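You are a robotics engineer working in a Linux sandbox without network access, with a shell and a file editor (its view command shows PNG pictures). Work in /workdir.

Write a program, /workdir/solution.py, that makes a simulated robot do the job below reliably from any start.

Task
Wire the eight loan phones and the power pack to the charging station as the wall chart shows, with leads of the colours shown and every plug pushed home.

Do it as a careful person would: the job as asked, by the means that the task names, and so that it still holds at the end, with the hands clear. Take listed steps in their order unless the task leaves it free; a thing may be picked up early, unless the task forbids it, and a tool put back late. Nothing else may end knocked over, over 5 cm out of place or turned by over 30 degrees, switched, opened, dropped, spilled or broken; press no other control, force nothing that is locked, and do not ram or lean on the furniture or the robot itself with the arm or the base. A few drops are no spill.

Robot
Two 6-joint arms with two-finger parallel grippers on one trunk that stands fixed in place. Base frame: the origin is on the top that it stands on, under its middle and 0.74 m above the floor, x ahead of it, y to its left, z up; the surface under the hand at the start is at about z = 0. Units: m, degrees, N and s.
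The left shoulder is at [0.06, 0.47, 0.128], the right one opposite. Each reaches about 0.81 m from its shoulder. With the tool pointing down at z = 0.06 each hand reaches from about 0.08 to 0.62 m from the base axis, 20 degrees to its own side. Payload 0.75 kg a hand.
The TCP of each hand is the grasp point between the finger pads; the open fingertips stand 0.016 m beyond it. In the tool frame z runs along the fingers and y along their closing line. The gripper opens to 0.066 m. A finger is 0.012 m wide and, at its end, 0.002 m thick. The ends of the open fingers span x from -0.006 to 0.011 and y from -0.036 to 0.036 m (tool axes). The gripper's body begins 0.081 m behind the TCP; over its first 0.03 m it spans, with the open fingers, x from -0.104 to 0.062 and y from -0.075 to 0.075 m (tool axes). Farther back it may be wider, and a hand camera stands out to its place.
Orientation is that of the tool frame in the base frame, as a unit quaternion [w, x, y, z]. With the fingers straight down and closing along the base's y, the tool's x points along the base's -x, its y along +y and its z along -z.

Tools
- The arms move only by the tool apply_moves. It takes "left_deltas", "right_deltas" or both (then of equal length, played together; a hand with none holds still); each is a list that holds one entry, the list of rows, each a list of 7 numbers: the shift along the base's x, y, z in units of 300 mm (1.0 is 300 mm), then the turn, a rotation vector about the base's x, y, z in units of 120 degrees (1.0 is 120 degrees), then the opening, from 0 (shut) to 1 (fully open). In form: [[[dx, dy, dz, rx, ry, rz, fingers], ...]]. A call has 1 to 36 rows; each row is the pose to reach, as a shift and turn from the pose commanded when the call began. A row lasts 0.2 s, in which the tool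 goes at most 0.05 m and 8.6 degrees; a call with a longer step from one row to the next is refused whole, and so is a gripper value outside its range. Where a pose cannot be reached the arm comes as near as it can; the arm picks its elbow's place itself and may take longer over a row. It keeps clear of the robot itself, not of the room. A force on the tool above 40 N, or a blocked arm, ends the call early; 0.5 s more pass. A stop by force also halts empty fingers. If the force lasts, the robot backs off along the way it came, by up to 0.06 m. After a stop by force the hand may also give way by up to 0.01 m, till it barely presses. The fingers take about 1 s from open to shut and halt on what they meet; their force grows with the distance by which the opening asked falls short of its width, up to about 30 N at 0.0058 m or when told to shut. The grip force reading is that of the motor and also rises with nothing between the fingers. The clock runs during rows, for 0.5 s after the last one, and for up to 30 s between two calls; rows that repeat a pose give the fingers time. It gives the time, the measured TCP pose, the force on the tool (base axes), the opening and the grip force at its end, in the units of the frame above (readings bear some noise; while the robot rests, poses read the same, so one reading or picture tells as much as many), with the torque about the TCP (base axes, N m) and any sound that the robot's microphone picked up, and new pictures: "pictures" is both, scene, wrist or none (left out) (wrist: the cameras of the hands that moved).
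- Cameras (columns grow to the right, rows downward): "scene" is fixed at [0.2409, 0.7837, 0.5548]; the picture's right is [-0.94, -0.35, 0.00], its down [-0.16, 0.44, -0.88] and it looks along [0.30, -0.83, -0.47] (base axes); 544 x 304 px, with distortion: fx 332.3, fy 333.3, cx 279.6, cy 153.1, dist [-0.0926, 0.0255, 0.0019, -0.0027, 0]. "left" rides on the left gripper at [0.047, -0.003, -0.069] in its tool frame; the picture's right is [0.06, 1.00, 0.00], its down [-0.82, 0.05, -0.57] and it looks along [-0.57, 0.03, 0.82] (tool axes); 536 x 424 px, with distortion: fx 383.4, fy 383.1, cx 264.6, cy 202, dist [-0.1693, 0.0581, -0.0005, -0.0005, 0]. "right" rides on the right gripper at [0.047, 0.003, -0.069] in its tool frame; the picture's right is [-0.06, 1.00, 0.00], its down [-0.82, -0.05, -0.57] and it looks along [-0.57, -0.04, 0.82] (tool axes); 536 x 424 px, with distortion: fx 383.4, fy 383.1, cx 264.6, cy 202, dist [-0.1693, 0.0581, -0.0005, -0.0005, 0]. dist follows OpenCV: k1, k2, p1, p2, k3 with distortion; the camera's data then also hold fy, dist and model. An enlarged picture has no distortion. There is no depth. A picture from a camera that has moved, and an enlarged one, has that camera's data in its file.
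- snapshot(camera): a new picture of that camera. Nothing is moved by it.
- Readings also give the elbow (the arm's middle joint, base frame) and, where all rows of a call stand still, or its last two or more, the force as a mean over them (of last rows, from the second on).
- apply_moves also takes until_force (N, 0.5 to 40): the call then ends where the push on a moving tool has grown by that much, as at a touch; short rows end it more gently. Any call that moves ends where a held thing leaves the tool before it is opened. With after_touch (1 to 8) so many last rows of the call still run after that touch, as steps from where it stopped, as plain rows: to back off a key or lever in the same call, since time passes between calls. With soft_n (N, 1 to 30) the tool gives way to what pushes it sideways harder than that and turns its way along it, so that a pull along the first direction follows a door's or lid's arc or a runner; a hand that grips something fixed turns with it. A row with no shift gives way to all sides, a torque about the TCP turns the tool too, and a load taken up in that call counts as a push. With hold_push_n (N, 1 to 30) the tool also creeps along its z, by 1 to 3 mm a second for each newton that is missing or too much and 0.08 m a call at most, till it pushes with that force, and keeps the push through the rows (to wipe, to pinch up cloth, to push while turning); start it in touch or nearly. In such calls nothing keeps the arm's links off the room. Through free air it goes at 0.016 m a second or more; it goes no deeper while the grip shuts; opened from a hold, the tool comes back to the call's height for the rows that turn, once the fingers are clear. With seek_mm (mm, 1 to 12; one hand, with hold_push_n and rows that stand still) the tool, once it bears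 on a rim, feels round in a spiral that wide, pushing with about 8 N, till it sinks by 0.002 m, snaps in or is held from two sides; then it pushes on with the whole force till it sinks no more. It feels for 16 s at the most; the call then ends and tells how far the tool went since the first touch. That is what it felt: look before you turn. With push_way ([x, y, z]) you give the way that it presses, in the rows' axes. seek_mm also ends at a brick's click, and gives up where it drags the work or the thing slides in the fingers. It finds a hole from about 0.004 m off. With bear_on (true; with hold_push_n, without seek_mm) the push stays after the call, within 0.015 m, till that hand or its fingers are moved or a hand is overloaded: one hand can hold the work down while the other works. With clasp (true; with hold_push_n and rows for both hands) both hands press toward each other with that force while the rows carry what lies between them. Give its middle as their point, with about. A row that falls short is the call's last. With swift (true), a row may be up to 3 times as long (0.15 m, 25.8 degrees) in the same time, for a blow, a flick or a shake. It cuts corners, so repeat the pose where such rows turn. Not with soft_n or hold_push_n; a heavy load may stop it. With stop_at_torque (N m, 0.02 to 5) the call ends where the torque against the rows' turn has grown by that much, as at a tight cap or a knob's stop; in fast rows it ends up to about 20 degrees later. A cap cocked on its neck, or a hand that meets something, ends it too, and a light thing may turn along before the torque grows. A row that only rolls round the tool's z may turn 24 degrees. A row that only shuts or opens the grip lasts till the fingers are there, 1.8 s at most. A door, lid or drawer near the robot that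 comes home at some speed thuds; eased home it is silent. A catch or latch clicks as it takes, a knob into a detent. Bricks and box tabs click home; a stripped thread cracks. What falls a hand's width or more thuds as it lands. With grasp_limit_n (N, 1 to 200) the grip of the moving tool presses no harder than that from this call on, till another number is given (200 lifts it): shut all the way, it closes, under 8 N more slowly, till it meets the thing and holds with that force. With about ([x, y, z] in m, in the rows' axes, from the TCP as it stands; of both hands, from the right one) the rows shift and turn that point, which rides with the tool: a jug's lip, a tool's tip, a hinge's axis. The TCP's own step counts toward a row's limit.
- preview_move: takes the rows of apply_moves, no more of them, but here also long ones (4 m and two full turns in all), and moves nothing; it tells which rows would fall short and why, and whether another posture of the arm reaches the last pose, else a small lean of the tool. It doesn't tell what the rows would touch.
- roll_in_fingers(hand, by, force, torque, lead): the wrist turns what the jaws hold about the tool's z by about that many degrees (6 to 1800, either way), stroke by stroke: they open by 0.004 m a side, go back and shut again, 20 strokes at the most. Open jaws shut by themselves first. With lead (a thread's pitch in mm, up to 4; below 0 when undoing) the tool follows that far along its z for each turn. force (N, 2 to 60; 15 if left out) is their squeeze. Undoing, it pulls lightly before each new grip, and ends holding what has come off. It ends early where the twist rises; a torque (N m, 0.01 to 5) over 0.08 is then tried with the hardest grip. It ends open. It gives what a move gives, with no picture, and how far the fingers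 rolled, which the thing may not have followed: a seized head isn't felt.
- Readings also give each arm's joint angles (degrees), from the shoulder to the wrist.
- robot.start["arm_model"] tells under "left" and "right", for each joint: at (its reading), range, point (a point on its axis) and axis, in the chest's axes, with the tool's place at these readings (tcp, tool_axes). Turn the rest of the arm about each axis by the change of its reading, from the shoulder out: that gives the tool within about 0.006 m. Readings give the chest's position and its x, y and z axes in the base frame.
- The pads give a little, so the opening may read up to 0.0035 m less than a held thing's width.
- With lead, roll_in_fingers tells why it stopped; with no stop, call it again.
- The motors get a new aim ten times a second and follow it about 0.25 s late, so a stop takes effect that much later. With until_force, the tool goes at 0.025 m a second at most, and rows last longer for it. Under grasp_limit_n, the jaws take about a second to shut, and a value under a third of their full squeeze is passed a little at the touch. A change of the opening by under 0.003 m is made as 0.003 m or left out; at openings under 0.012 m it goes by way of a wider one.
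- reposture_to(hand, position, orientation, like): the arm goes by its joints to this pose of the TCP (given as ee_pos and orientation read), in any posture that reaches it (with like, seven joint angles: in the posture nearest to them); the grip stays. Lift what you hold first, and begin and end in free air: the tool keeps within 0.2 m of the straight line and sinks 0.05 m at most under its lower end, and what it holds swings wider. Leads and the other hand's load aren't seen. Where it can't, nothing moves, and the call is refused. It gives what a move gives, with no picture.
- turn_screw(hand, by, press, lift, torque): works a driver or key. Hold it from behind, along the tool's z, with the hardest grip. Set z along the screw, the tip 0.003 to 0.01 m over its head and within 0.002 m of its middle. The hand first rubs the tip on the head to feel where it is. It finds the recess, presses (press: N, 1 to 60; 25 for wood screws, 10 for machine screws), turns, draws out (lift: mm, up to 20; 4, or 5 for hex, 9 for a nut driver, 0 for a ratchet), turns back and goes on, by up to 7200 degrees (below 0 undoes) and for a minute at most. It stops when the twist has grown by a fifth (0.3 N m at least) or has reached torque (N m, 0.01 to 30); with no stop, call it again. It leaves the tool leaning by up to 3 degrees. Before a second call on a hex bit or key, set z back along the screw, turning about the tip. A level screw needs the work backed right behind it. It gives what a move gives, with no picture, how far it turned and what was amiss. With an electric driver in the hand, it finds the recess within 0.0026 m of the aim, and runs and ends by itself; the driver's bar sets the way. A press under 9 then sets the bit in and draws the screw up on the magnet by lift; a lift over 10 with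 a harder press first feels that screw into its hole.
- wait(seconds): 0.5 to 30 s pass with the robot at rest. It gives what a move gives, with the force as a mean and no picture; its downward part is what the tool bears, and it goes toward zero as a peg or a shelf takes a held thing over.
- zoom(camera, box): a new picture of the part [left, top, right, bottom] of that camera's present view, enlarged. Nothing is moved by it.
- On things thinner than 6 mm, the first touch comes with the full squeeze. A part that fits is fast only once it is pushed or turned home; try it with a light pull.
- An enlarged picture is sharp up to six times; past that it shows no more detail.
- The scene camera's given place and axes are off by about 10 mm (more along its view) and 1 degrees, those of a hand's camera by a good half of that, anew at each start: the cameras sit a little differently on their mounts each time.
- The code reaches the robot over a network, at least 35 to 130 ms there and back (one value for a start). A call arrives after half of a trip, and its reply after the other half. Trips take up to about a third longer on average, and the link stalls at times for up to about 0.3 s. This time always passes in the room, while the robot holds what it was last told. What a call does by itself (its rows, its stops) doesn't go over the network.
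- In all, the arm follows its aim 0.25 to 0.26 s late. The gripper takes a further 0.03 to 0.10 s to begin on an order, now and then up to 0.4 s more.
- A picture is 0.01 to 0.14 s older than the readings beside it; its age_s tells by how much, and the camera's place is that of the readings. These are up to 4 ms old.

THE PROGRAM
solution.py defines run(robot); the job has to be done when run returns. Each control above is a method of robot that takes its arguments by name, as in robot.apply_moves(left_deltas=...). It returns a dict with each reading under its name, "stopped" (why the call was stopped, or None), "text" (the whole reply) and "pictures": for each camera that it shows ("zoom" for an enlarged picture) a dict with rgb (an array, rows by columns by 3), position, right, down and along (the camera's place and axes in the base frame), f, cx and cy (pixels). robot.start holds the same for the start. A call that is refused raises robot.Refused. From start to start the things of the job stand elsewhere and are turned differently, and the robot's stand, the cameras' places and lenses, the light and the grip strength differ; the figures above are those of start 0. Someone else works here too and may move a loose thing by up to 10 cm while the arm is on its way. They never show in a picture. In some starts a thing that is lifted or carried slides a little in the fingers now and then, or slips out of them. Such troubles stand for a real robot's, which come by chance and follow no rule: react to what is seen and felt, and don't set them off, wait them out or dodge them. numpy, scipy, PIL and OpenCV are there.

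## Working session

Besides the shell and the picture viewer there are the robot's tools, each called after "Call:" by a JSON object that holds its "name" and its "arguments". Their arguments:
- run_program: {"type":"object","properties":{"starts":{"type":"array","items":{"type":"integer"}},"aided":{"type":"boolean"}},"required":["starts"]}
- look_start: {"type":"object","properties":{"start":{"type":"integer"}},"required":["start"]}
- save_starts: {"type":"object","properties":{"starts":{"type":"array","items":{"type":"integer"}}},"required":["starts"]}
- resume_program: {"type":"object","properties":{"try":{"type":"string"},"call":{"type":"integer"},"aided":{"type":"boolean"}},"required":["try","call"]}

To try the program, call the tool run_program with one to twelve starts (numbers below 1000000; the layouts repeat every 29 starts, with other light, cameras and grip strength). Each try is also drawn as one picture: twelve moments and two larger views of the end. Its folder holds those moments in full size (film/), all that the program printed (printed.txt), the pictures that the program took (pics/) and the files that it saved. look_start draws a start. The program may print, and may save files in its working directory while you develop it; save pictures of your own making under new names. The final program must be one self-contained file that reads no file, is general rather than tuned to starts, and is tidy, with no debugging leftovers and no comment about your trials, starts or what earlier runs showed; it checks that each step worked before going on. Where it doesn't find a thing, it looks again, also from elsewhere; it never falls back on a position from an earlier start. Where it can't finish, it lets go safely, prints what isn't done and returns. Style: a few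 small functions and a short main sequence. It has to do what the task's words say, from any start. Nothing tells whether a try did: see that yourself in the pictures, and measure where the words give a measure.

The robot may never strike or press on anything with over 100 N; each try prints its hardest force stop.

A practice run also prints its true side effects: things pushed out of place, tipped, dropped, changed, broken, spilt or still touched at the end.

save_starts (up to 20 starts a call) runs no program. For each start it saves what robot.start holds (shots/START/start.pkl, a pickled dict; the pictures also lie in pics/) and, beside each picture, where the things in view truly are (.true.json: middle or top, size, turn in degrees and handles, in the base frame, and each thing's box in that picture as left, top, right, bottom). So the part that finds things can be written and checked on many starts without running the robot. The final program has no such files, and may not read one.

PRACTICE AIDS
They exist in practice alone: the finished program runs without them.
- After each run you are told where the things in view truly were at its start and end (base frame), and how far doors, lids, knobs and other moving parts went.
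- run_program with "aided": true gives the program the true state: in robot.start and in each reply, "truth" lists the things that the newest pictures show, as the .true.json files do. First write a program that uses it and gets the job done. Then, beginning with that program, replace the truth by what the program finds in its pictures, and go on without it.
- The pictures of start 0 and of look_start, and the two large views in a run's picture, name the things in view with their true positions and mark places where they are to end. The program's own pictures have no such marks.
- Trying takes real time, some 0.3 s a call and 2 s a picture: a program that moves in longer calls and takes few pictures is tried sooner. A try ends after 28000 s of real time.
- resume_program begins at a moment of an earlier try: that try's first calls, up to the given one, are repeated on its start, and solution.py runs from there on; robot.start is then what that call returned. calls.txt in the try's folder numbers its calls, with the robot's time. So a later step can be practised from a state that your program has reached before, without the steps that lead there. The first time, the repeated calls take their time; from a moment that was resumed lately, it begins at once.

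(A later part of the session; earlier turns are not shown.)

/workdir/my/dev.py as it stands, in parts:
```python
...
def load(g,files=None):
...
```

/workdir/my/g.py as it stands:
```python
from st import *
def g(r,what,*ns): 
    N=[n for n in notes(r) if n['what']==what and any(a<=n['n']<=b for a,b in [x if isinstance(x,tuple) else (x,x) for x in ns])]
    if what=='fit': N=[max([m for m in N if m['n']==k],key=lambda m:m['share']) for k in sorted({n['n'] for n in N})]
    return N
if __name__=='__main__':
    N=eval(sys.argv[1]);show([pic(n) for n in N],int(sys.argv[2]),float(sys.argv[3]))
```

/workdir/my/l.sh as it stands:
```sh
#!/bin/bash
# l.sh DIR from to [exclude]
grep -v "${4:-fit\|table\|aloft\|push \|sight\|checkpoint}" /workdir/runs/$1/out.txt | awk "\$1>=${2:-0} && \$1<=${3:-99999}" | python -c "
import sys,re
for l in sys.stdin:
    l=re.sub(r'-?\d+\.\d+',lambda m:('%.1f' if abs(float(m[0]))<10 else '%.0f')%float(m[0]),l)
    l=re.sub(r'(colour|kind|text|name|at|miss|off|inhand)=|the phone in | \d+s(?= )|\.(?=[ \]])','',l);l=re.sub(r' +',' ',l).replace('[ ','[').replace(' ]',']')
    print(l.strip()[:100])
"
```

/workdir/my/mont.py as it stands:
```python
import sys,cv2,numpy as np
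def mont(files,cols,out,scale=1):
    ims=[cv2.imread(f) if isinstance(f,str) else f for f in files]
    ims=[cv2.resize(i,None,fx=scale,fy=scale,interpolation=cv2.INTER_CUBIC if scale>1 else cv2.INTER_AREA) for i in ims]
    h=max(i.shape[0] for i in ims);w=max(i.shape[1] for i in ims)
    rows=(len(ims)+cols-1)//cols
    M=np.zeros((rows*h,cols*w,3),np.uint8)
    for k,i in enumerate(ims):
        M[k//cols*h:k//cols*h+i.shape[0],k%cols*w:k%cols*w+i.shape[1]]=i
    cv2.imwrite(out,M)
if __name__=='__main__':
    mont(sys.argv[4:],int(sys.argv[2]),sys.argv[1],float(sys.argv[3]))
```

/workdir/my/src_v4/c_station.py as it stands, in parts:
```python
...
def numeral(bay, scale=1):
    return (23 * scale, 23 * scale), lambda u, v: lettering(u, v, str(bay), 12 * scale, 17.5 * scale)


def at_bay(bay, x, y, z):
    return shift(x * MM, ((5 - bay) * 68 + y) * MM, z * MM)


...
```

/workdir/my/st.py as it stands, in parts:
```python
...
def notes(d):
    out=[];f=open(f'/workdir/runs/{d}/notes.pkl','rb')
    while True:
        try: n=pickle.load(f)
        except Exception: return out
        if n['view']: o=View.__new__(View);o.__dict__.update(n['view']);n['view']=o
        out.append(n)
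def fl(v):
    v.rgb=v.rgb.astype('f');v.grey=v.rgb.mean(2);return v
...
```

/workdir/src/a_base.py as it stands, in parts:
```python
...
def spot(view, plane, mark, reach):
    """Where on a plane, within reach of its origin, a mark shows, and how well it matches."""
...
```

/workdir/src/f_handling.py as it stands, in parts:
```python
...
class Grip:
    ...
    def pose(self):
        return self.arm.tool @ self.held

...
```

```bash
cd /workdir/my; cat >> st.py <<'E'
def joints(d):
    f=open(f'/workdir/runs/{d}/joints.pkl','rb');J=[]
    while True:
        try: J.append(pickle.load(f))
        except EOFError: return J
E
python - <<'E'
from st import *
for d in ('034_start26','034_start0'):
  J={j['n']:j for j in joints(d)}
  for n in [n for n in notes(d) if n['what']=='check'][:13]:
    v=fl(n['view']);j=J[n['n']-1];m=j['J']@(v.q-j['q'])/U;b=int(n['name'][-1])
    pl=at_bay(b,13.6,.3,46)@LYING;p,s=spot(v,pl,numeral(b),4*MM)
    print(n['n'],n['name'][-6:],'x %.1f'%n['off'][0],'creep',m[[0,2,4]],'dq',np.sign(j['q']-j['q0']).astype(int),'num',None if p is None else ((p-pl[:3,3])[:2]/MM),round(float(s),2),'lean %.0f'%(np.arccos(-v.pose[2,2])/DEG))
E
```

```text
583 port 1 x -1.1 creep [-0.19 -0.65 -0.06] dq [ 1  1  1 -1 -1  1] num None 0.0 lean 35
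585  bay 1 x 2.3 creep [ 0.2   0.18 -0.04] dq [-1  1 -1  1  1 -1] num None 0.0 lean 35
587  bay 2 x 0.6 creep [ 0.16 -0.26  0.02] dq [ 1  1 -1 -1  1  1] num None 0.0 lean 35
589 port 2 x -2.0 creep [-0.13 -0.46  0.03] dq [ 1 -1  1 -1 -1  1] num None 0.0 lean 35
591 port 2 x 0.3 creep [ 0.1  -0.12 -0.02] dq [-1 -1  1  1 -1 -1] num None 0.0 lean 35
593  bay 3 x 1.9 creep [ 0.29  0.27 -0.06] dq [ 1  1 -1  1  1  1] num None 0.0 lean 34
595 port 3 x -0.2 creep [-0.2  -0.41 -0.07] dq [ 1 -1  1 -1 -1  1] num None 0.0 lean 34
597 port 3 x 0.8 creep [ 0.38 -0.24 -0.03] dq [-1 -1  1 -1 -1 -1] num None 0.0 lean 35
599 port 4 x 1.2 creep [ 0.15 -0.31 -0.05] dq [ 1  1 -1  1  1  1] num None 0.0 lean 35
601  bay 4 x 2.2 creep [ 0.76 -0.18 -0.1 ] dq [-1  1 -1  1  1 -1] num None 0.0 lean 35
603  bay 5 x 1.6 creep [ 0.23 -0.43 -0.01] dq [ 1  1 -1  1  1  1] num None 0.0 lean 35
605 port 5 x 0.1 creep [ 0.01 -0.31 -0.01] dq [ 1 -1  1 -1 -1  1] num None 0.0 lean 35
609 port 6 x 0.5 creep [-0.36 -0.25  0.01] dq [ 1  1 -1  1 -1  1] num None 0.0 lean 35
469 port 1 x -1.2 creep [ 0.48 -0.56 -0.06] dq [ 1  1 -1 -1 -1  1] num None 0.0 lean 35
471  bay 1 x 0.2 creep [ 0.45  0.48 -0.07] dq [-1  1 -1  1  1 -1] num None 0.0 lean 35
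473  bay 2 x 0.6 creep [ 0.42  0.46 -0.11] dq [ 1  1 -1 -1  1  1] num None 0.0 lean 36
475 port 2 x 0.2 creep [-0.35 -0.09 -0.1 ] dq [ 1 -1  1  1 -1  1] num None 0.0 lean 36
477  bay 3 x 0.7 creep [ 0.25  0.39 -0.12] dq [ 1  1 -1  1  1  1] num None 0.0 lean 36
479 port 3 x 1.1 creep [-0.88 -0.15 -0.01] dq [ 1 -1  1  1 -1  1] num None 0.0 lean 36
481 port 3 x 0.2 creep [ 0.11 -0.18 -0.11] dq [-1 -1  1  1 -1 -1] num None 0.0 lean 36
483 port 4 x 0.5 creep [ 0.16 -0.06 -0.08] dq [ 1  1 -1  1  1  1] num None 0.0 lean 36
485  bay 4 x 1.6 creep [ 0.19  0.78 -0.14] dq [-1  1 -1  1  1 -1] num None 0.0 lean 36
487  bay 5 x 0.6 creep [ 0.99 -2.24 -0.48] dq [ 1  1  1 -1 -1  1] num None 0.0 lean 51
489 port 5 x 1.3 creep [-0.52  0.62 -0.01] dq [ 1 -1  1  1  1  1] num None 0.0 lean 41
493 port 6 x 1.2 creep [ 0.36 -0.54 -0.08] dq [ 1  1 -1 -1 -1  1] num None 0.0 lean 35
495  bay 6 x 1.6 creep [ 0.06  0.37 -0.07] dq [-1  1 -1  1  1 -1] num None 0.0 lean 35
```

```bash
cd /workdir/my; ./l.sh 034_start22 0 350 "fit\|table\|aloft\|push \| sight\|check\|snap\| down miss\|peck\|grasp" | tr '\n' ';'; python g.py "g('034_start22','table',(100,104),(236,243),(258,264),(276,280),(292,295),(330,349))" 4 0.75
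```

```text
33 chart [(2, 'white', 1.0), (3, 'white', 1.0), (1, 'red', 1.0), (5, 'red', 1.0), (4, 'red', 1.0), (;36 pack [-13 -369 28 0 0 0.5];51 lies [-57 238 3.9 0.0 0.6 5.9] pitch=22 arm=left crowding=15;53 PARK red wide [-180 267 4.4 0 0 0];65 lies [-49 356 4.4 -0.7 0.7 7.9] pitch=-11 arm=left crowding=4.0;67 REGRIP;67 PARK white wide [-90 212 4.4 0 0 0];82 lies [-88 212 4.2 0.7 10 -8.2] pitch=22 arm=left crowding=3.7;92 SEATED port 1;98 landed [-3.5 -11 3.6 0 0 -24] crowding=3.3;100 lies [-72 181 3.7 0.3 1.2 -26] pitch=22 arm=left crowding=3.3;107 SEATED bay 2;115 lies [-99 109 4.3 -0.1 0.6 -5.8] pitch=11 arm=left crowding=6.8;117 REGRIP;117 PARK white wide [-180 189 4.4 0 0 0];131 lies [-180 190 4.0 0.8 7.6 -12] pitch=22 arm=left crowding=0.0;143 SEATED port 2;149 landed [14 -26 3.6 0 0 -30] crowding=32;151 lies [-55 99 3.4 0.3 1.1 -29] pitch=22 arm=left crowding=32;173 SEATED bay 3;181 lies [-35 82 3.7 0.1 0.0 -1.4] pitch=22 arm=left crowding=27;183 PARK red wide [-180 142 4.4 0 0 0];195 lies [-159 281 3.1 0.5 7.4 -7.5] pitch=22 arm=left crowding=78;206 SEATED port 3;212 landed [25 -17 3.6 0 0 -24] crowding=20;214 lies [-44 39 3.1 0.5 0.1 -26] pitch=22 arm=left crowding=20;221 SEATED bay 1;230 lies [-39 9.3 4.1 0.0 0.6 -6.4] pitch=22 arm=right crowding=9.2;232 PARK red wide [-230 -96 4.4 0 0 0];245 TROUBLE no red plug lies where one was seen;265 lies [-180 143 3.6 1 6.5 -17] pitch=22 arm=left crowding=11;285 SEATED port 4;291 landed [-4.7 -35 3.6 0 0 -36] crowding=15;295 lies [-73 -47 2.9 0.6 0.9 -38] pitch=11 arm=right crowding=15;297 TROUBLE the plug had to be laid down again;319 landed [14 -18 3.6 0 0 -30] crowding=13;321 lies [-56 -30 2.7 0.1 0.9 -28] pitch=22 arm=right crowding=13;329 SEATED bay 5;337 lies [-40 -68 4.4 -0.0 1.1 -1.8] pitch=22 arm=right crowding=0.2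;339 PARK white wide [-180 -99 4.4 0 0 23];349 TROUBLE a plug is out of both arms' reach;
```

View /workdir/my/m.png

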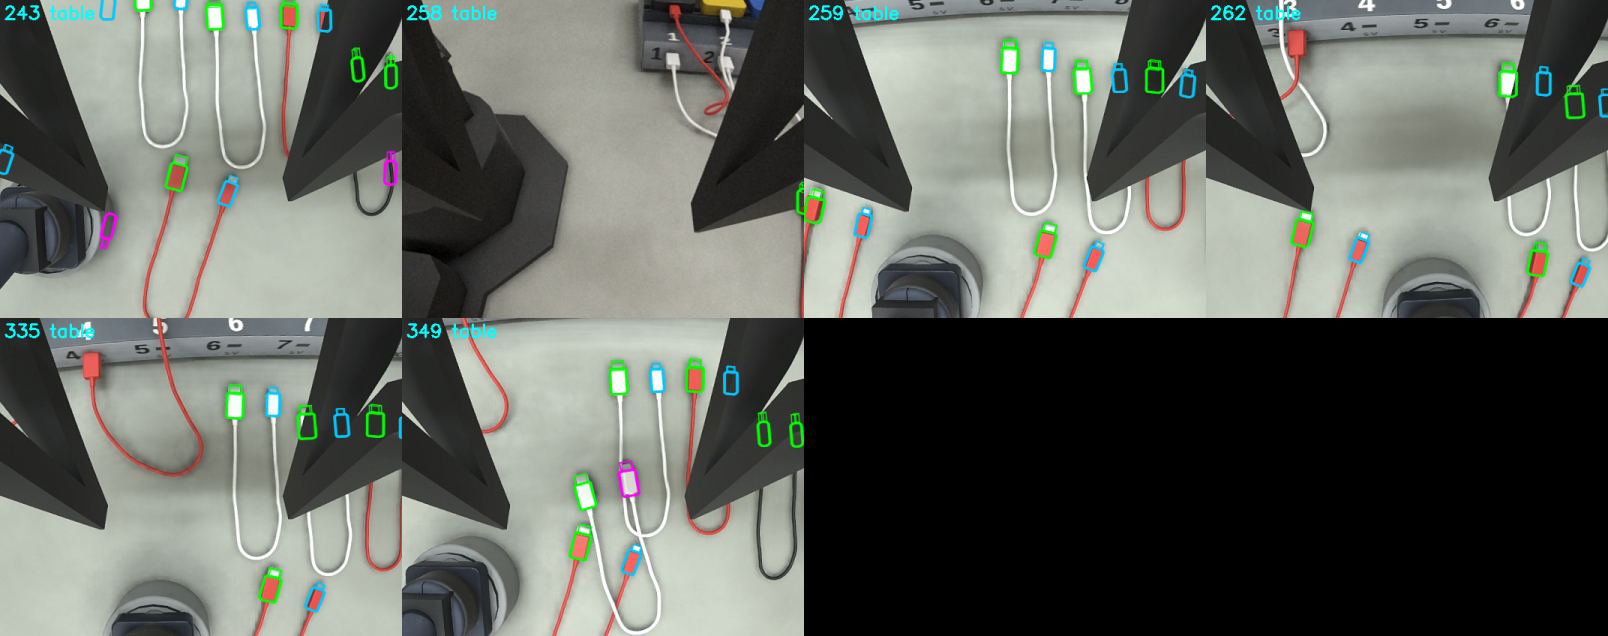

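```bash
cd /workdir/my; ./l.sh 034_start7 40 450 "fit\|table\|push \| sight \|check\|snap\| down miss\|peck" | tr '\n' ';'; python g.py "g('034_start7','table',(47,50),(60,64),(92,94),(150,152),(234,237),(352,356),(376,382),(409,412))+g('034_start7','fit',96,115,386,413)" 4 0.75
```

```text
51 lies [-113 225 3.0 0.1 0.8 6.0] pitch=22 arm=left crowding=32;53 grasp width=15 [3.3 0 1.9] lean=23;53 PARK red wide [-230 71 4.4 0 0 0];54 aloft tilt=0.0 yaw=-0.0;66 lies [-141 263 2.9 -0.2 1.8 15] pitch=22 arm=left crowding=1.4;68 grasp width=11 [2.9 0 0.7] lean=24;68 PARK white narrow [-180 232 3.6 0 0 0];69 aloft tilt=0.0 yaw=-0.0;72 reply stopped in row 5 (left hand): the force on the tool passed its limit at 45 N (the readings ;72 TROUBLE a move was cut short;96 TROUBLE a narrow plug was taken for a wide one;115 TROUBLE a narrow plug was taken for a wide one;134 TROUBLE a narrow plug was taken for a wide one;153 lies [-184 208 2.3 1.7 4.3 -29] pitch=0.0 arm=left crowding=140;154 reply stopped in row 8 (left hand): the force on the tool passed its limit at 57 N (the readings;154 TROUBLE a move was cut short;173 lies [-66 -75 3.7 0.1 1.2 -6.4] pitch=22 arm=left crowding=0.2;175 grasp width=15 [2.9 0 1.3] lean=24;176 aloft tilt=0.0 yaw=-0.0;185 SEATED port 1;191 landed [-7.5 -28 3.6 0 0 -42] crowding=79;193 lies [-76 166 3.1 0.6 1.5 -40] pitch=22 arm=left crowding=79;195 grasp width=11 [3.2 0 1.0] lean=24;200 SEATED bay 2;208 lies [-86 151 3.9 0.1 1.2 -1.1] pitch=22 arm=left crowding=6.1;210 grasp width=15 [2.3 0 1.0] lean=23;210 PARK white wide [-230 197 4.4 0 0 0];211 aloft tilt=0.0 yaw=-0.0;222 lies [-68 96 3.5 0.5 0.8 -41] pitch=22 arm=left crowding=116;224 grasp width=15 [5.2 0 5.4] lean=24;224 PARK red wide [-180 171 4.4 0 0 0];225 aloft tilt=0.0 yaw=-0.0;237 lies [-185 204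 3.3 1.3 2.5 -29] pitch=0.0 arm=left crowding=167;238 reply stopped in row 7 (left hand): the force on the tool passed its limit at 49 N (the readings;238 TROUBLE a move was cut short;257 lies [-229 197 3.5 1.1 7.7 -13] pitch=22 arm=left crowding=70;259 grasp width=16 [4.1 0 -1.2] lean=25;259 REGRIP;259 PARK white wide [-90 -36 4.4 0 0 0];260 aloft tilt=10 yaw=-0.0;276 lies [-89 -30 3.8 1.0 7 -14] pitch=22 arm=left crowding=113;278 grasp width=15 [1.4 0 1.4] lean=25;279 aloft tilt=0.0 yaw=-0.0;288 SEATED port 2;294 landed [12 -26 3.6 0 0 -30] crowding=11;296 lies [-59 99 3.9 0.5 1.5 -33] pitch=22 arm=left crowding=11;298 grasp width=11 [2.4 0 0.1] lean=23;303 SEATED bay 3;311 lies [-37 27 3.4 0.1 0.7 -20] pitch=22 arm=left crowding=18;313 grasp width=15 [3.0 0 1.9] lean=23;313 PARK red wide [-180 145 4.4 0 0 0];314 aloft tilt=0.0 yaw=-0.0;326 lies [-180 146 2.4 1.1 9.7 -13] pitch=22 arm=left crowding=26;328 grasp width=15 [2.4 0 1.2] lean=25;329 aloft tilt=0.0 yaw=-0.0;338 SEATED port 3;344 landed [10.0 -26 3.6 0 0 -30] crowding=22;346 lies [-59 30 2.1 0.4 1.1 -31] pitch=22 arm=left crowding=22;348 grasp width=11 [2.7 0 2.1] lean=23;353 SEATED bay 1;361 lies [-229 73 2.5 1.3 9.2 -16] pitch=22 arm=left crowding=6.0;363 grasp width=15 [2.5 0 -0.5] lean=25;364 aloft tilt=0.0 yaw=-0.0;373 SEATED port 4;379 landed [-3.9 -29 4.4 0 0 -36] crowding=35;381 lies [-71 -39 2.3 0.5 0.8 -35] pitch=22 arm=left crowding=35;383 grasp width=11 [2.7 0 2.1] lean=23;386 TROUBLE bay 5 does not show;408 landed [-10 6.6 4.4 0 0 168] crowding=2.2;413 lies [-79 -6.5 3.5 2.4 0.5 172] pitch=0.0 arm=left crowding=2.2;415 grasp width=11 [2.8 0 1.5] lean=-1.2;415 TROUBLE the plug had to be laid down again;
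```

View /workdir/my/m.png

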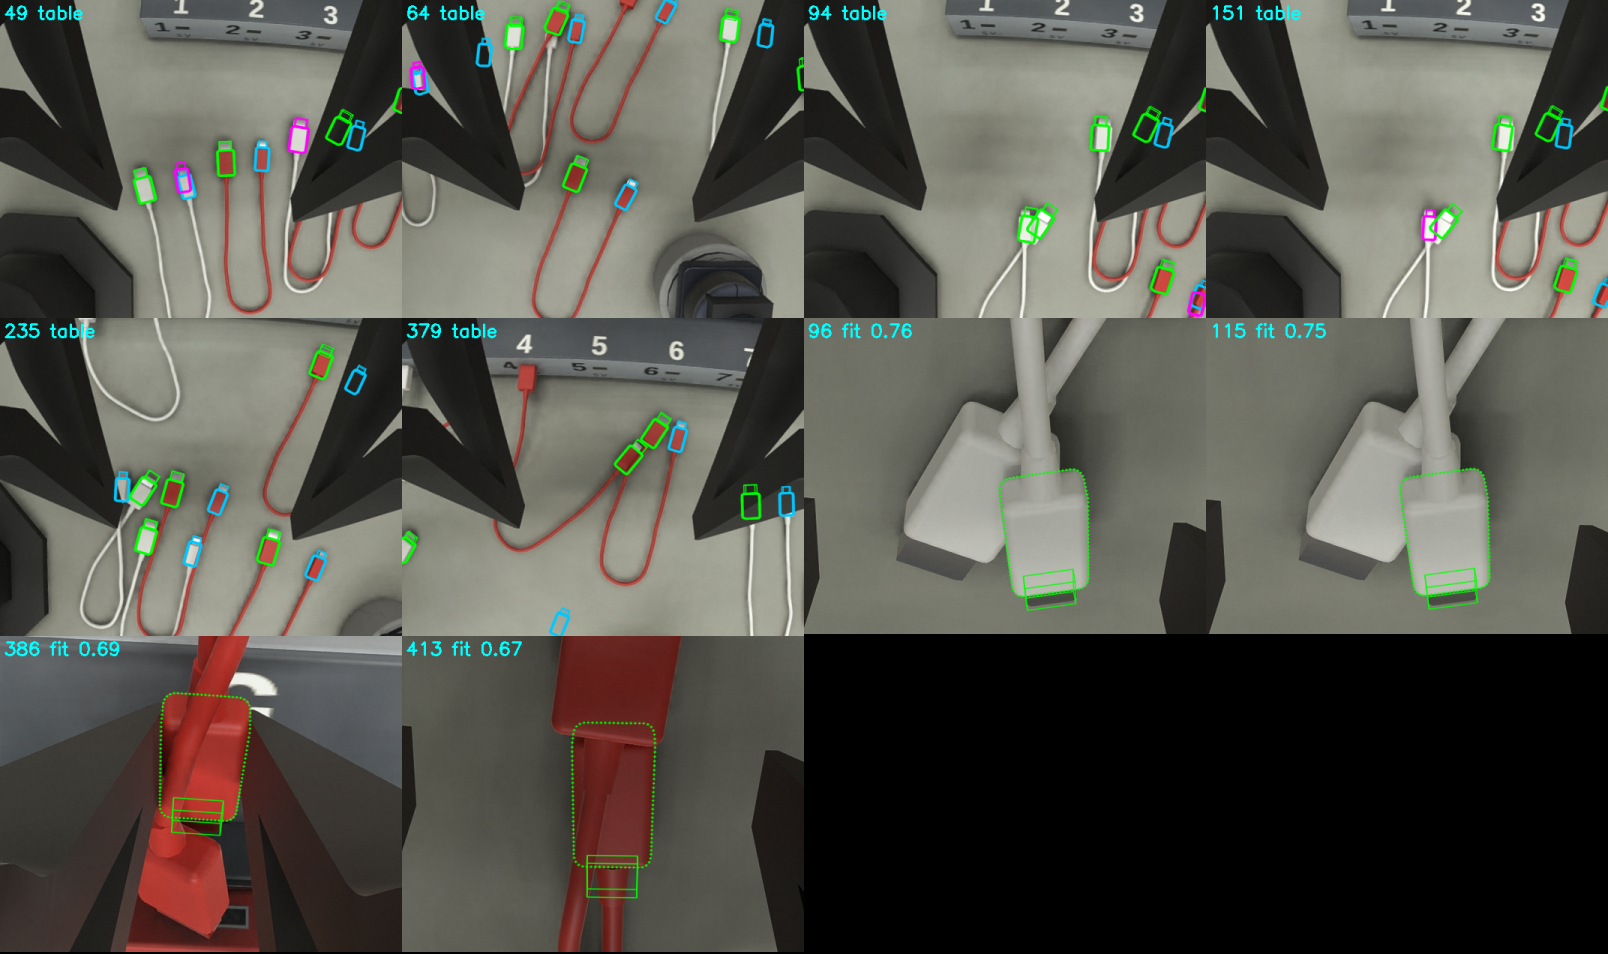

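```bash
cd /workdir/my; X="fit\|table\|aloft\|push \| sight \|check\|snap\| down miss\|peck"; for a in "034_start3 94 98" "034_start3 257 260" "034_start3 420 426" "034_start3 482 488" "034_start26 164 167" "034_start26 322 325" "034_start26 423 443" "034_start0 162 165"; do ./l.sh $a "$X" | tr '\n' ';'; echo; done; python g.py "g('034_start3','table',(125,131))+g('034_start3','fit',133)+g('034_start3','table',(148,153),(420,423))+g('034_start26','table',(230,234),(250,255))+g('034_start9','table',(378,385))" 4 0.75
```

```text
95 lies [-220 527 4.2 0.4 0.9 -50] pitch=22 arm=left crowding=93;97 grasp width=15 [6.0 0 5.3] lean=23;97 REGRIP;97 PARK white wide [-90 332 4.4 0 0 -23];
258 lies [-181 293 3.7 0.9 9.7 -10] pitch=0.0 arm=left crowding=56;260 grasp width=15 [1.2 0 -0.2] lean=2.7;260 REGRIP;260 PARK red wide [-180 211 4.4 0 0 0];
422 landed [21 -15 4.4 0 0 -24] crowding=0.5;424 lies [-48 -95 2.8 0.2 0.8 -25] pitch=22 arm=left crowding=0.5;426 grasp width=11 [2.8 0 4.7] lean=23;426 TROUBLE the plug had to be laid down again;
484 landed [21 -36 3.6 0 0 -42] crowding=4.3;486 lies [-47 -184 2.8 0.2 0.7 -43] pitch=22 arm=right crowding=4.3;488 grasp width=11 [3.4 0 5.9] lean=23;488 TROUBLE the plug had to be laid down again;
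165 lies [-200 241 2.4 3.6 9.8 -39] pitch=11 arm=left crowding=6.1;167 grasp width=15 [3.2 0 0.2] lean=15;167 REGRIP;167 PARK red wide [-180 106 4.4 0 0 -23];
323 lies [-231 -174 2.6 3.3 7.7 -43] pitch=0.0 arm=right crowding=97;325 grasp width=15 [3.4 0 0.8] lean=2.9;325 REGRIP;325 PARK red wide [-90 -60 4.4 0 0 -23];
424 lies [-160 -65 3.9 -1.6 9.6 20] pitch=0.0 arm=right crowding=43;426 grasp width=15 [2.8 0 -1.0] lean=2.8;426 REGRIP;426 PARK white wide [-180 -181 4.4 0 0 0];441 lies [-191 -137 3.7 1.2 8.6 -17] pitch=0.0 arm=right crowding=0.0;443 grasp width=15 [2.8 0 -0.8] lean=3.2;443 REGRIP;443 PARK white wide [-180 -256 4.4 0 0 0];
163 lies [-181 358 3.0 -0.5 7.1 7.8] pitch=0.0 arm=left crowding=24;165 grasp width=15 [1.3 0 0.7] lean=3.0;165 REGRIP;165 PARK red wide [-180 181 4.4 0 0 0];
```

View /workdir/my/m.png

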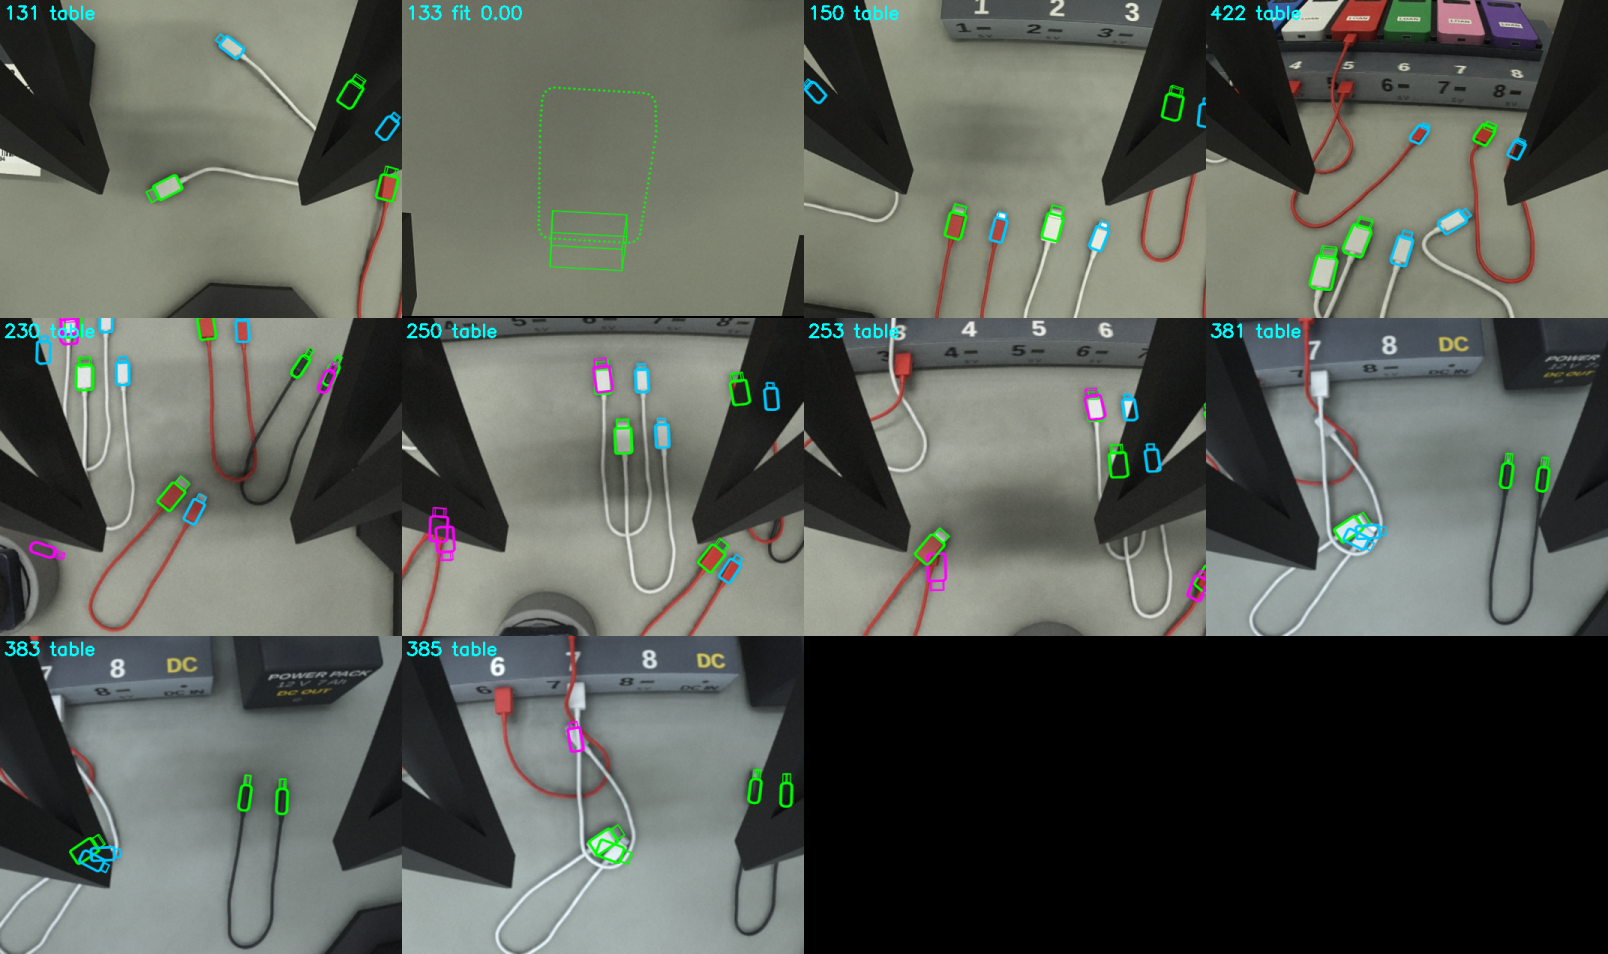

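```bash
cd /workdir; wc -l src/*.py; cat src/a_base.py src/b_arm.py
```

```text
  167 src/a_base.py
  222 src/b_arm.py
  236 src/c_station.py
   72 src/d_plugs.py
  116 src/e_table.py
  219 src/f_handling.py
  237 src/g_job.py
 1269 total
import contextlib
import dataclasses
import functools
import itertools
import operator

import cv2
import numpy as np
from numpy.linalg import inv, norm
from scipy import ndimage
from scipy.optimize import linear_sum_assignment
from scipy.spatial.transform import Rotation

MM, DEG = 0.001, np.pi / 180
FIRST = operator.itemgetter(0)


# ---------------------------------------------------------------- geometry

def frame(rotation, position):
    T = np.eye(4)
    T[:3, :3], T[:3, 3] = rotation, position
    return T


def shift(x=0.0, y=0.0, z=0.0):
    return frame(np.eye(3), (x, y, z))


def twist(v):
    """The pose with translation v[:3] and rotation vector v[3:]."""
    return frame(cv2.Rodrigues(np.array(v[3:6], float))[0], v[:3])


def turn(x=0.0, y=0.0, z=0.0):
    return twist((0, 0, 0, x, y, z))


def gap(A, B):
    """Shift and rotation vector, in base axes, that take pose A to pose B."""
    return np.r_[B[:3, 3] - A[:3, 3], Rotation.from_matrix(B[:3, :3] @ A[:3, :3].T).as_rotvec()]


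def moved(A, step):
    return frame(twist(step)[:3, :3] @ A[:3, :3], A[:3, 3] + step[:3])


def carry(T, points):
    return np.asarray(points) @ T[:3, :3].T + T[:3, 3]


def heading(T):
    return np.arctan2(T[1, 0], T[0, 0])


def dip(T):
    return -np.arcsin(T[2, 0])


def hand(pitch):
    """Fingers down and closing along y, their tips leaning ahead by pitch."""
    return turn(y=np.pi - pitch)


def solve(residual, x, sigma, scales):
    """Robust Gauss-Newton fit with a zero-mean prior; gives the estimate and its covariance."""
    x, sigma = np.array(x, float), np.asarray(sigma, float)
    for scale in scales:
        r = residual(x)
        J = np.array([residual(x + d) - r for d in np.diag(sigma * 1e-3)]).T * 1e3
        weight = 1 / (1 + (r / scale) ** 2)
        spread = inv(J.T @ (J * weight[:, None]) + np.eye(len(x)))
        x -= sigma * (spread @ (J.T @ (weight * r) + x / sigma))
    return x, spread * np.outer(sigma, sigma)


# ---------------------------------------------------------------- pictures

LYING = frame([[0, -1, 0], [-1, 0, 0], [0, 0, -1]], (0, 0, 0))    # picture axes on a level face
UPRIGHT = frame([[0, 0, 1], [-1, 0, 0], [0, -1, 0]], (0, 0, 0))   # and on one that faces the robot


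def told_pose(picture):
    axes = np.c_[picture["right"], picture["down"], picture["along"]]
    return frame(Rotation.from_matrix(axes).as_matrix(), picture["position"])


class View:
    """A hand camera's picture, with its lens and its pose in the base frame."""

    def __init__(self, arm, picture):
        self.arm, self.q, self.width, self.rgb = arm, arm.q, arm.width, picture["rgb"].astype("f")
        self.grey = self.rgb.mean(2)
        self.focal = np.array([picture["f"], picture.get("fy", picture["f"])])
        self.centre = np.array([picture["cx"], picture["cy"]])
        self.lens = picture.get("dist", np.zeros(5))
        self.tool = arm.tool
        self.pose = self.tool @ arm.camera

    def project(self, points, pose=None):
        k1, k2, p1, p2, _ = self.lens
        local = carry(inv(self.pose if pose is None else pose), points)
        depth = np.maximum(local[..., 2], MM)
        x, y = local[..., 0] / depth, local[..., 1] / depth
        r = np.minimum(x * x + y * y, 1.5)
        gain = 1 + r * (k1 + r * k2) + 2 * (p1 * y + p2 * x) * (r < 1.5)
        return np.stack([x * gain + p2 * r, y * gain + p1 * r], -1) * self.focal + self.centre

    def at_height(self, points, z):
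        """Where the sight lines through points reach a height."""
        eye = self.pose[:3, 3]
        return eye + (points - eye) * (z - eye[2]) / (points - eye)[..., 2:]

    def inside(self, pixels, margin=0):
        return ((pixels >= margin) & (pixels <= np.array(self.grey.shape[::-1]) - 1 - margin)).all(-1)

    def flat(self, image, plane, size, step):
        """The image as it lies on the x-y plane of a pose, over size around its origin."""
        u, v = grid(size, step)
        return sample(image, self.project(carry(plane, np.stack([u, v, 0 * u], -1))))


def grid(size, step):
    return np.meshgrid(*[step * np.arange(-(n := int(side / step / 2)), n + 1) for side in size])


def sample(image, pixels):
    return cv2.remap(image, pixels.astype("f"), None, cv2.INTER_LINEAR)


def block(u, v, width, height):
    step = u[0, 1] - u[0, 0]
    return np.clip((width / 2 - abs(u)) / step + 0.5, 0, 1) * np.clip((height / 2 - abs(v)) / step + 0.5, 0, 1)


def disc(u, v, width):
    return np.clip((width / 2 - np.hypot(u, v)) / (u[0, 1] - u[0, 0]) + 0.5, 0, 1)


def lettering(u, v, text, width, height, stroke=17):
    page = np.zeros((200, 100 + 110 * len(text)), np.uint8)
    for i, letter in enumerate(text):
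        cv2.putText(page, letter, (40 + 110 * i, 150), cv2.FONT_HERSHEY_SIMPLEX, 4, 1, stroke)
    x, y, w, h = cv2.boundingRect(page)
    page = cv2.GaussianBlur(page.astype("f"), (0, 0), 0.6 * (u[0, 1] - u[0, 0]) * h / height)
    return sample(page, np.stack([x + w * (0.5 + u / width), y + h * (0.5 + v / height)], -1))


def correlate(patch, pattern):
    grain = np.random.default_rng(0).random(patch.shape, "f")   # keeps blank areas from matching
    return cv2.matchTemplate(patch + 2 * grain, cv2.GaussianBlur(pattern.astype("f"), (0, 0), 0.7), cv2.TM_CCOEFF_NORMED)


def spot(view, plane, mark, reach):
    """Where on a plane, within reach of its origin, a mark shows, and how well it matches."""
    size, draw = mark
    if not view.inside(view.project(plane[:3, 3])):
        return None, 0
    step = max(0.8 * norm(plane[:3, 3] - view.pose[:3, 3]) / view.focal[0], 0.15 * MM)
    patch = view.flat(view.grey, plane, np.array(size) * MM + 2 * reach + 4 * step, step)
    score = correlate(patch, draw(*grid(size, step / MM)))
    row, col = np.unravel_index(score.argmax(), score.shape)
    if not (0 < row < len(score) - 1 and 0 < col < score.shape[1] - 1):
        return None, 0
    top = [(a - c) / (2 * (a - 2 * b + c)) for a, b, c in (score[row, col - 1:col + 2], score[row - 1:row + 2, col])]
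    u, v = (np.add((col, row), top) - np.array(score.shape[::-1]) // 2) * step
    return carry(plane, (u, v, 0)), score[row, col]


# ---------------------------------------------------------------- arms

OPEN = 66 * MM
FINGERTIP = np.array([8.6 * MM, OPEN / 2, 15.3 * MM])   # an open finger's corner on the camera's side
STIFFNESS = np.array([150.0, 130.0, 250.0, 40.0, 65.0, 40.0])   # of the joints, N m per radian


class Trouble(Exception):
    """A step did not work."""


class Arm:
    """Kinematics, calibration and state of one arm; q are the joint angles as the motors read them."""

    def __init__(self, name, start):
        model, joints = start["arm_model"][name], [0, 1, 3, 4, 5, 6]
        chest = frame(np.transpose(start["chest axes"]), start["chest position"])
        self.name, self.side = name, 1 if name == "left" else -1
        self.zero = np.radians(model["at"])[joints]
        self.limits = np.radians(model["range"])[joints]
        self.points = carry(chest, np.array(model["point"])[joints])
        self.axes = [chest[:3, :3] @ axis / norm(axis) for axis in np.array(model["axis"])[joints]]
        self.tip = chest @ frame(Rotation.from_matrix(np.transpose(model["tool_axes"])).as_matrix(), model["tcp"])
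        self.read(start)
        self.aim = self.q + self.strain
        self.mount = inv(self.forward(self.q)[0]) @ told_pose(start["pictures"][name])
        self.stand, self.sights, self.fingertips, self.opening = np.eye(4), [], None, OPEN
        self.drift = np.zeros(2)   # how far, in millimetres, to aim beside a mouth to hit it
        self.correct(np.zeros(18))
        self.sight = View(self, start["pictures"][name])

    def correct(self, error):
        self.error, self.offsets = error, error[:6]
        self.camera, self.base = self.mount @ twist(error[6:12]), self.stand @ twist(error[12:])

    def forward(self, q):
        """The tool's pose, and each joint's place and axis, in the robot's frame."""
        T, points, axes = np.eye(4), [], []
        for point, axis, angle in zip(self.points, self.axes, q - self.zero):
            points.append(T[:3, :3] @ point + T[:3, 3])
            axes.append(T[:3, :3] @ axis)
            R = cv2.Rodrigues(axis * angle)[0]
            T = T @ frame(R, point - R @ point)
        return T @ self.tip, np.array(points), np.array(axes)

    def jacobian(self, q):
        T, points, axes = self.forward(q)
        return T, np.vstack([np.cross(axes, T[:3, 3] - points).T, axes.T])

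    def inverse(self, pose, q, free=6):
        """The readings, near q, at which the tool truly has this pose, or with three free joints its position; else None."""
        pose = inv(self.base) @ pose
        for _ in range(25):
            T, J = self.jacobian(q + self.offsets)
            miss, J = gap(T, pose)[:free], J[:free] * (np.arange(6) < free)
            if abs(miss).max() < 1e-5:
                return q
            step = np.linalg.solve(J.T @ J + 1e-6 * np.eye(6), J.T @ miss)
            q = q + step * min(1, 0.4 / abs(step).max())
        return None

    def posture(self, pose, near):
        """Of the two ways of the wrist that give a pose, the one within the joints' ranges that is nearer; else None."""
        q = self.inverse(pose, near)
        if q is None:
            return None
        flipped = q + np.r_[0, 0, 0, np.pi, -2 * (q[4] + self.offsets[4]), np.pi]
        ways = [np.angle(np.exp(1j * way)) for way in (q, flipped)]
        ways = [way for way in ways if (abs(way - self.limits.mean(1)) < np.ptp(self.limits, axis=1) / 2 - 3 * DEG).all()]
        return self.inverse(pose, min(ways, key=lambda way: abs(way - near).sum() + abs(way[3]) / 2)) if ways else None

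    def sag(self, q):
        """How far the joints give under the part of the arm's weight that the motors do not make up for."""
        T, points, axes = self.forward(q)
        loads = (points[2], 2, 0.67), (points[4], 3, 2.87), (T[:3, 3], 6, 1.73)   # place, joints before it, newtons
        return sum(-load * np.cross(axes, place - points)[:, 2] * (np.arange(6) < n) for place, n, load in loads) / STIFFNESS

    def play(self, q):
        """How far friction lets each joint trail its aim."""
        return np.array([0.14, 0.28, 0.44, 0.11, 0.22, 0.08]) * DEG + [0, 0.85, 0, 0, 0, 0] * abs(self.sag(q))

    def follow(self, told):
        T, J = self.jacobian(self.q)
        weight = np.array([10, 10, 10, 1, 1, 1]) ** 2   # the position is told more finely than the angles
        self.q = self.q + np.linalg.solve(J.T * weight @ J + 0.1 * np.eye(6), J.T * weight @ gap(T, told))

    def read(self, reply):
        get = lambda key: np.array(reply[f"{self.name}_{key}"], float)
        self.q = np.radians(np.delete(get("joint angles"), 2))
        self.follow(frame(Rotation.from_quat(np.roll(get("orientation"), -1)).as_matrix(), get("ee_pos")))
        self.width, self.force = float(get("width")), get("ft_force")
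        _, points, axes = self.forward(self.q)
        torque = np.r_[np.cross(axes[:3], points[4] - points[:3]) @ self.force, axes[3:] @ get("moment")]
        self.strain = 0.3 * self.sag(self.q) - torque / STIFFNESS

    def tool_at(self, q):
        return self.base @ self.forward(q + self.offsets)[0]

    @property
    def tool(self):
        return self.tool_at(self.q)

    @property
    def shoulder(self):
        return carry(self.base, self.points[1])

    def raised(self):
        """The tool's pose straight above, high enough to clear all that is on the table."""
        return shift(z=max(0.14 - self.tool[2, 3], 0)) @ self.tool

    def reaches(self, pose):
        """Whether the tool gets to a pose with a bent elbow, clear of the robot's own feet and its camera clear of the station."""
        q = self.posture(pose, self.zero)
        back, camera = carry(inv(self.base) @ pose, (0.03, 0, -0.1)), carry(pose, (0.075, 0, -0.06))
        feet = norm(back[:2] - [(0, 0), self.points[0, :2]], axis=1)
        clear = (feet > (0.12 * (back[2] < 0.25), 0.17)).all() and (camera[0] < 0 or camera[2] > 0.1)
        return q is not None and q[2] > 30 * DEG and abs(q[4]) > 12 * DEG and clear

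    def course(self, poses, pace):
        """Joint angles, one set a row, that lead the tool on straight lines through the poses while the wrist turns evenly."""
        course = [self.q]
        for pose in poses:
            q, here, goal = course[-1], self.tool_at(course[-1]), self.posture(pose, course[-1])
            if goal is None and (goal := self.inverse(pose, q, 3)) is None:
                raise Trouble(f"out of the {self.name} arm's reach")
            low = min(here[2, 3], pose[2, 3]) < 0.05   # close to the table the hand goes gently
            rows = int(max(norm((pose - here)[:3, 3]) / (min(pace, 15 * MM) if low else pace), abs(goal - q).max() / (7.5 * DEG))) + 1
            for share in np.arange(1, rows + 1) / rows:
                even = q + share * (goal - q)
                straight = self.inverse(moved(here, share * gap(here, pose)), even, 3)
                course.append(even if straight is None else straight)
        return course[1:]

    def ahead(self, course):
        """Aims that run ahead of a course by as much as the joints will trail."""
        aims, lead = [], np.zeros(6)
        for last, q in zip([self.q] + course, course):
            lead = np.clip((q - last) / (0.03 * DEG), -1, 1) if norm(q - last) > 1e-6 else lead
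            aims.append(q + self.play(q) * lead)
        return aims

    def spread(self, aims):
        """The aims, with more between those that lie too far apart for one row."""
        spread = []
        for last, aim in zip([self.aim] + aims, aims):
            step = gap(self.forward(last)[0], self.forward(aim)[0])
            spread += list(np.linspace(last, aim, int(max(norm(step[:3]) / 0.046, norm(step[3:]) / (7.6 * DEG))) + 2)[1:])
        return spread

    def rows(self, aims):
        start, *poses = [self.forward(aim - self.sag(aim))[0] for aim in [self.aim] + aims]
        scale = np.repeat([0.3, 120 * DEG], 3)
        return [[[*map(float, gap(start, pose) / scale), float(self.opening / OPEN)] for pose in poses]]


class Rig:
    """Both arms, their cameras and the microphone."""

    def __init__(self, robot):
        self.robot, self.heard = robot, set()
        self.arms = self.left, self.right = Arm("left", robot.start), Arm("right", robot.start)

    def call(self, control, **arguments):
        try:
            reply = getattr(self.robot, control)(**arguments)
        except self.robot.Refused as refusal:
            raise Trouble(f"refused: {refusal}")
        self.heard |= {sound for sound in ("snap", "pop") if sound in str(reply.get("heard"))}
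        return reply

    def send(self, aims):
        """Plays each arm's list of joint aims; tells whether all of them ran."""
        aims = {arm: arm.spread(rows) for arm, rows in aims.items()}
        length = max(map(len, aims.values()))
        count = 36 if all(np.ptp(rows, axis=0).max() < 100 * DEG for rows in aims.values()) else 15
        for first in range(0, length, count):
            part = {arm: (rows + rows[-1:] * length)[first:min(first + count, length)] for arm, rows in aims.items()}
            reply = self.call("apply_moves", **{f"{arm.name}_deltas": arm.rows(rows) for arm, rows in part.items()})
            cut = bool(reply["stopped"]) or "out of reach" in reply["text"]
            for arm in self.arms:
                arm.read(reply)
                aim = part.get(arm, [arm.aim])[-1]
                arm.aim = arm.q + arm.strain if cut or abs(aim - arm.q).max() > 30 * DEG else aim
            if cut:
                return False
        return True

    def move(self, paths, pace=30 * MM, learn=0.3):
        """Leads each arm's tool through its poses, at most pace in a row; later moves make up for a share of the miss."""
        courses = {arm: arm.course(poses, pace) for arm, poses in paths.items()}
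        if not self.send({arm: arm.ahead(course) for arm, course in courses.items()}):
            raise Trouble("a move was cut short")
        for arm, course in courses.items():
            arm.aim = arm.aim + learn * np.clip(arm.q - course[-1], -DEG, DEG)

    def grip(self, arm, opening):
        arm.opening = opening
        self.send({arm: [arm.aim]})

    def look(self, arm, points=None, margin=8 * MM):
        """A new picture from a hand's camera, enlarged about the points if any are given."""
        if points is None:
            picture = self.call("snapshot", camera=arm.name)["pictures"][arm.name]
        else:
            points, size = np.array(points)[:, None] + margin * np.r_[np.eye(3), -np.eye(3)], np.array(arm.sight.grey.shape[::-1])
            pixels = arm.sight.project(points.reshape(-1, 3), arm.tool @ arm.camera)
            half = size * min((np.ptp(pixels, axis=0) / size).max(), 1) / 2
            middle = np.clip((pixels.min(0) + pixels.max(0)) / 2, half, size - half)
            picture = self.call("zoom", camera=arm.name, box=[int(side) for side in np.r_[middle - half, middle + half]])["pictures"]["zoom"]
        arm.follow(told_pose(picture) @ inv(arm.mount))
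        return View(arm, picture)

    def rest(self, arm):
        """Takes an empty hand up and out of the way."""
        rest = arm.base @ shift(0.3, arm.side * 0.4, 0.24) @ hand(0)
        if norm(gap(arm.tool, rest)[:3]) > 0.03:
            self.move({arm: [arm.raised(), rest]}, 40 * MM)

    def make_room(self, arm):
        self.rest(self.left if arm is self.right else self.right)
```

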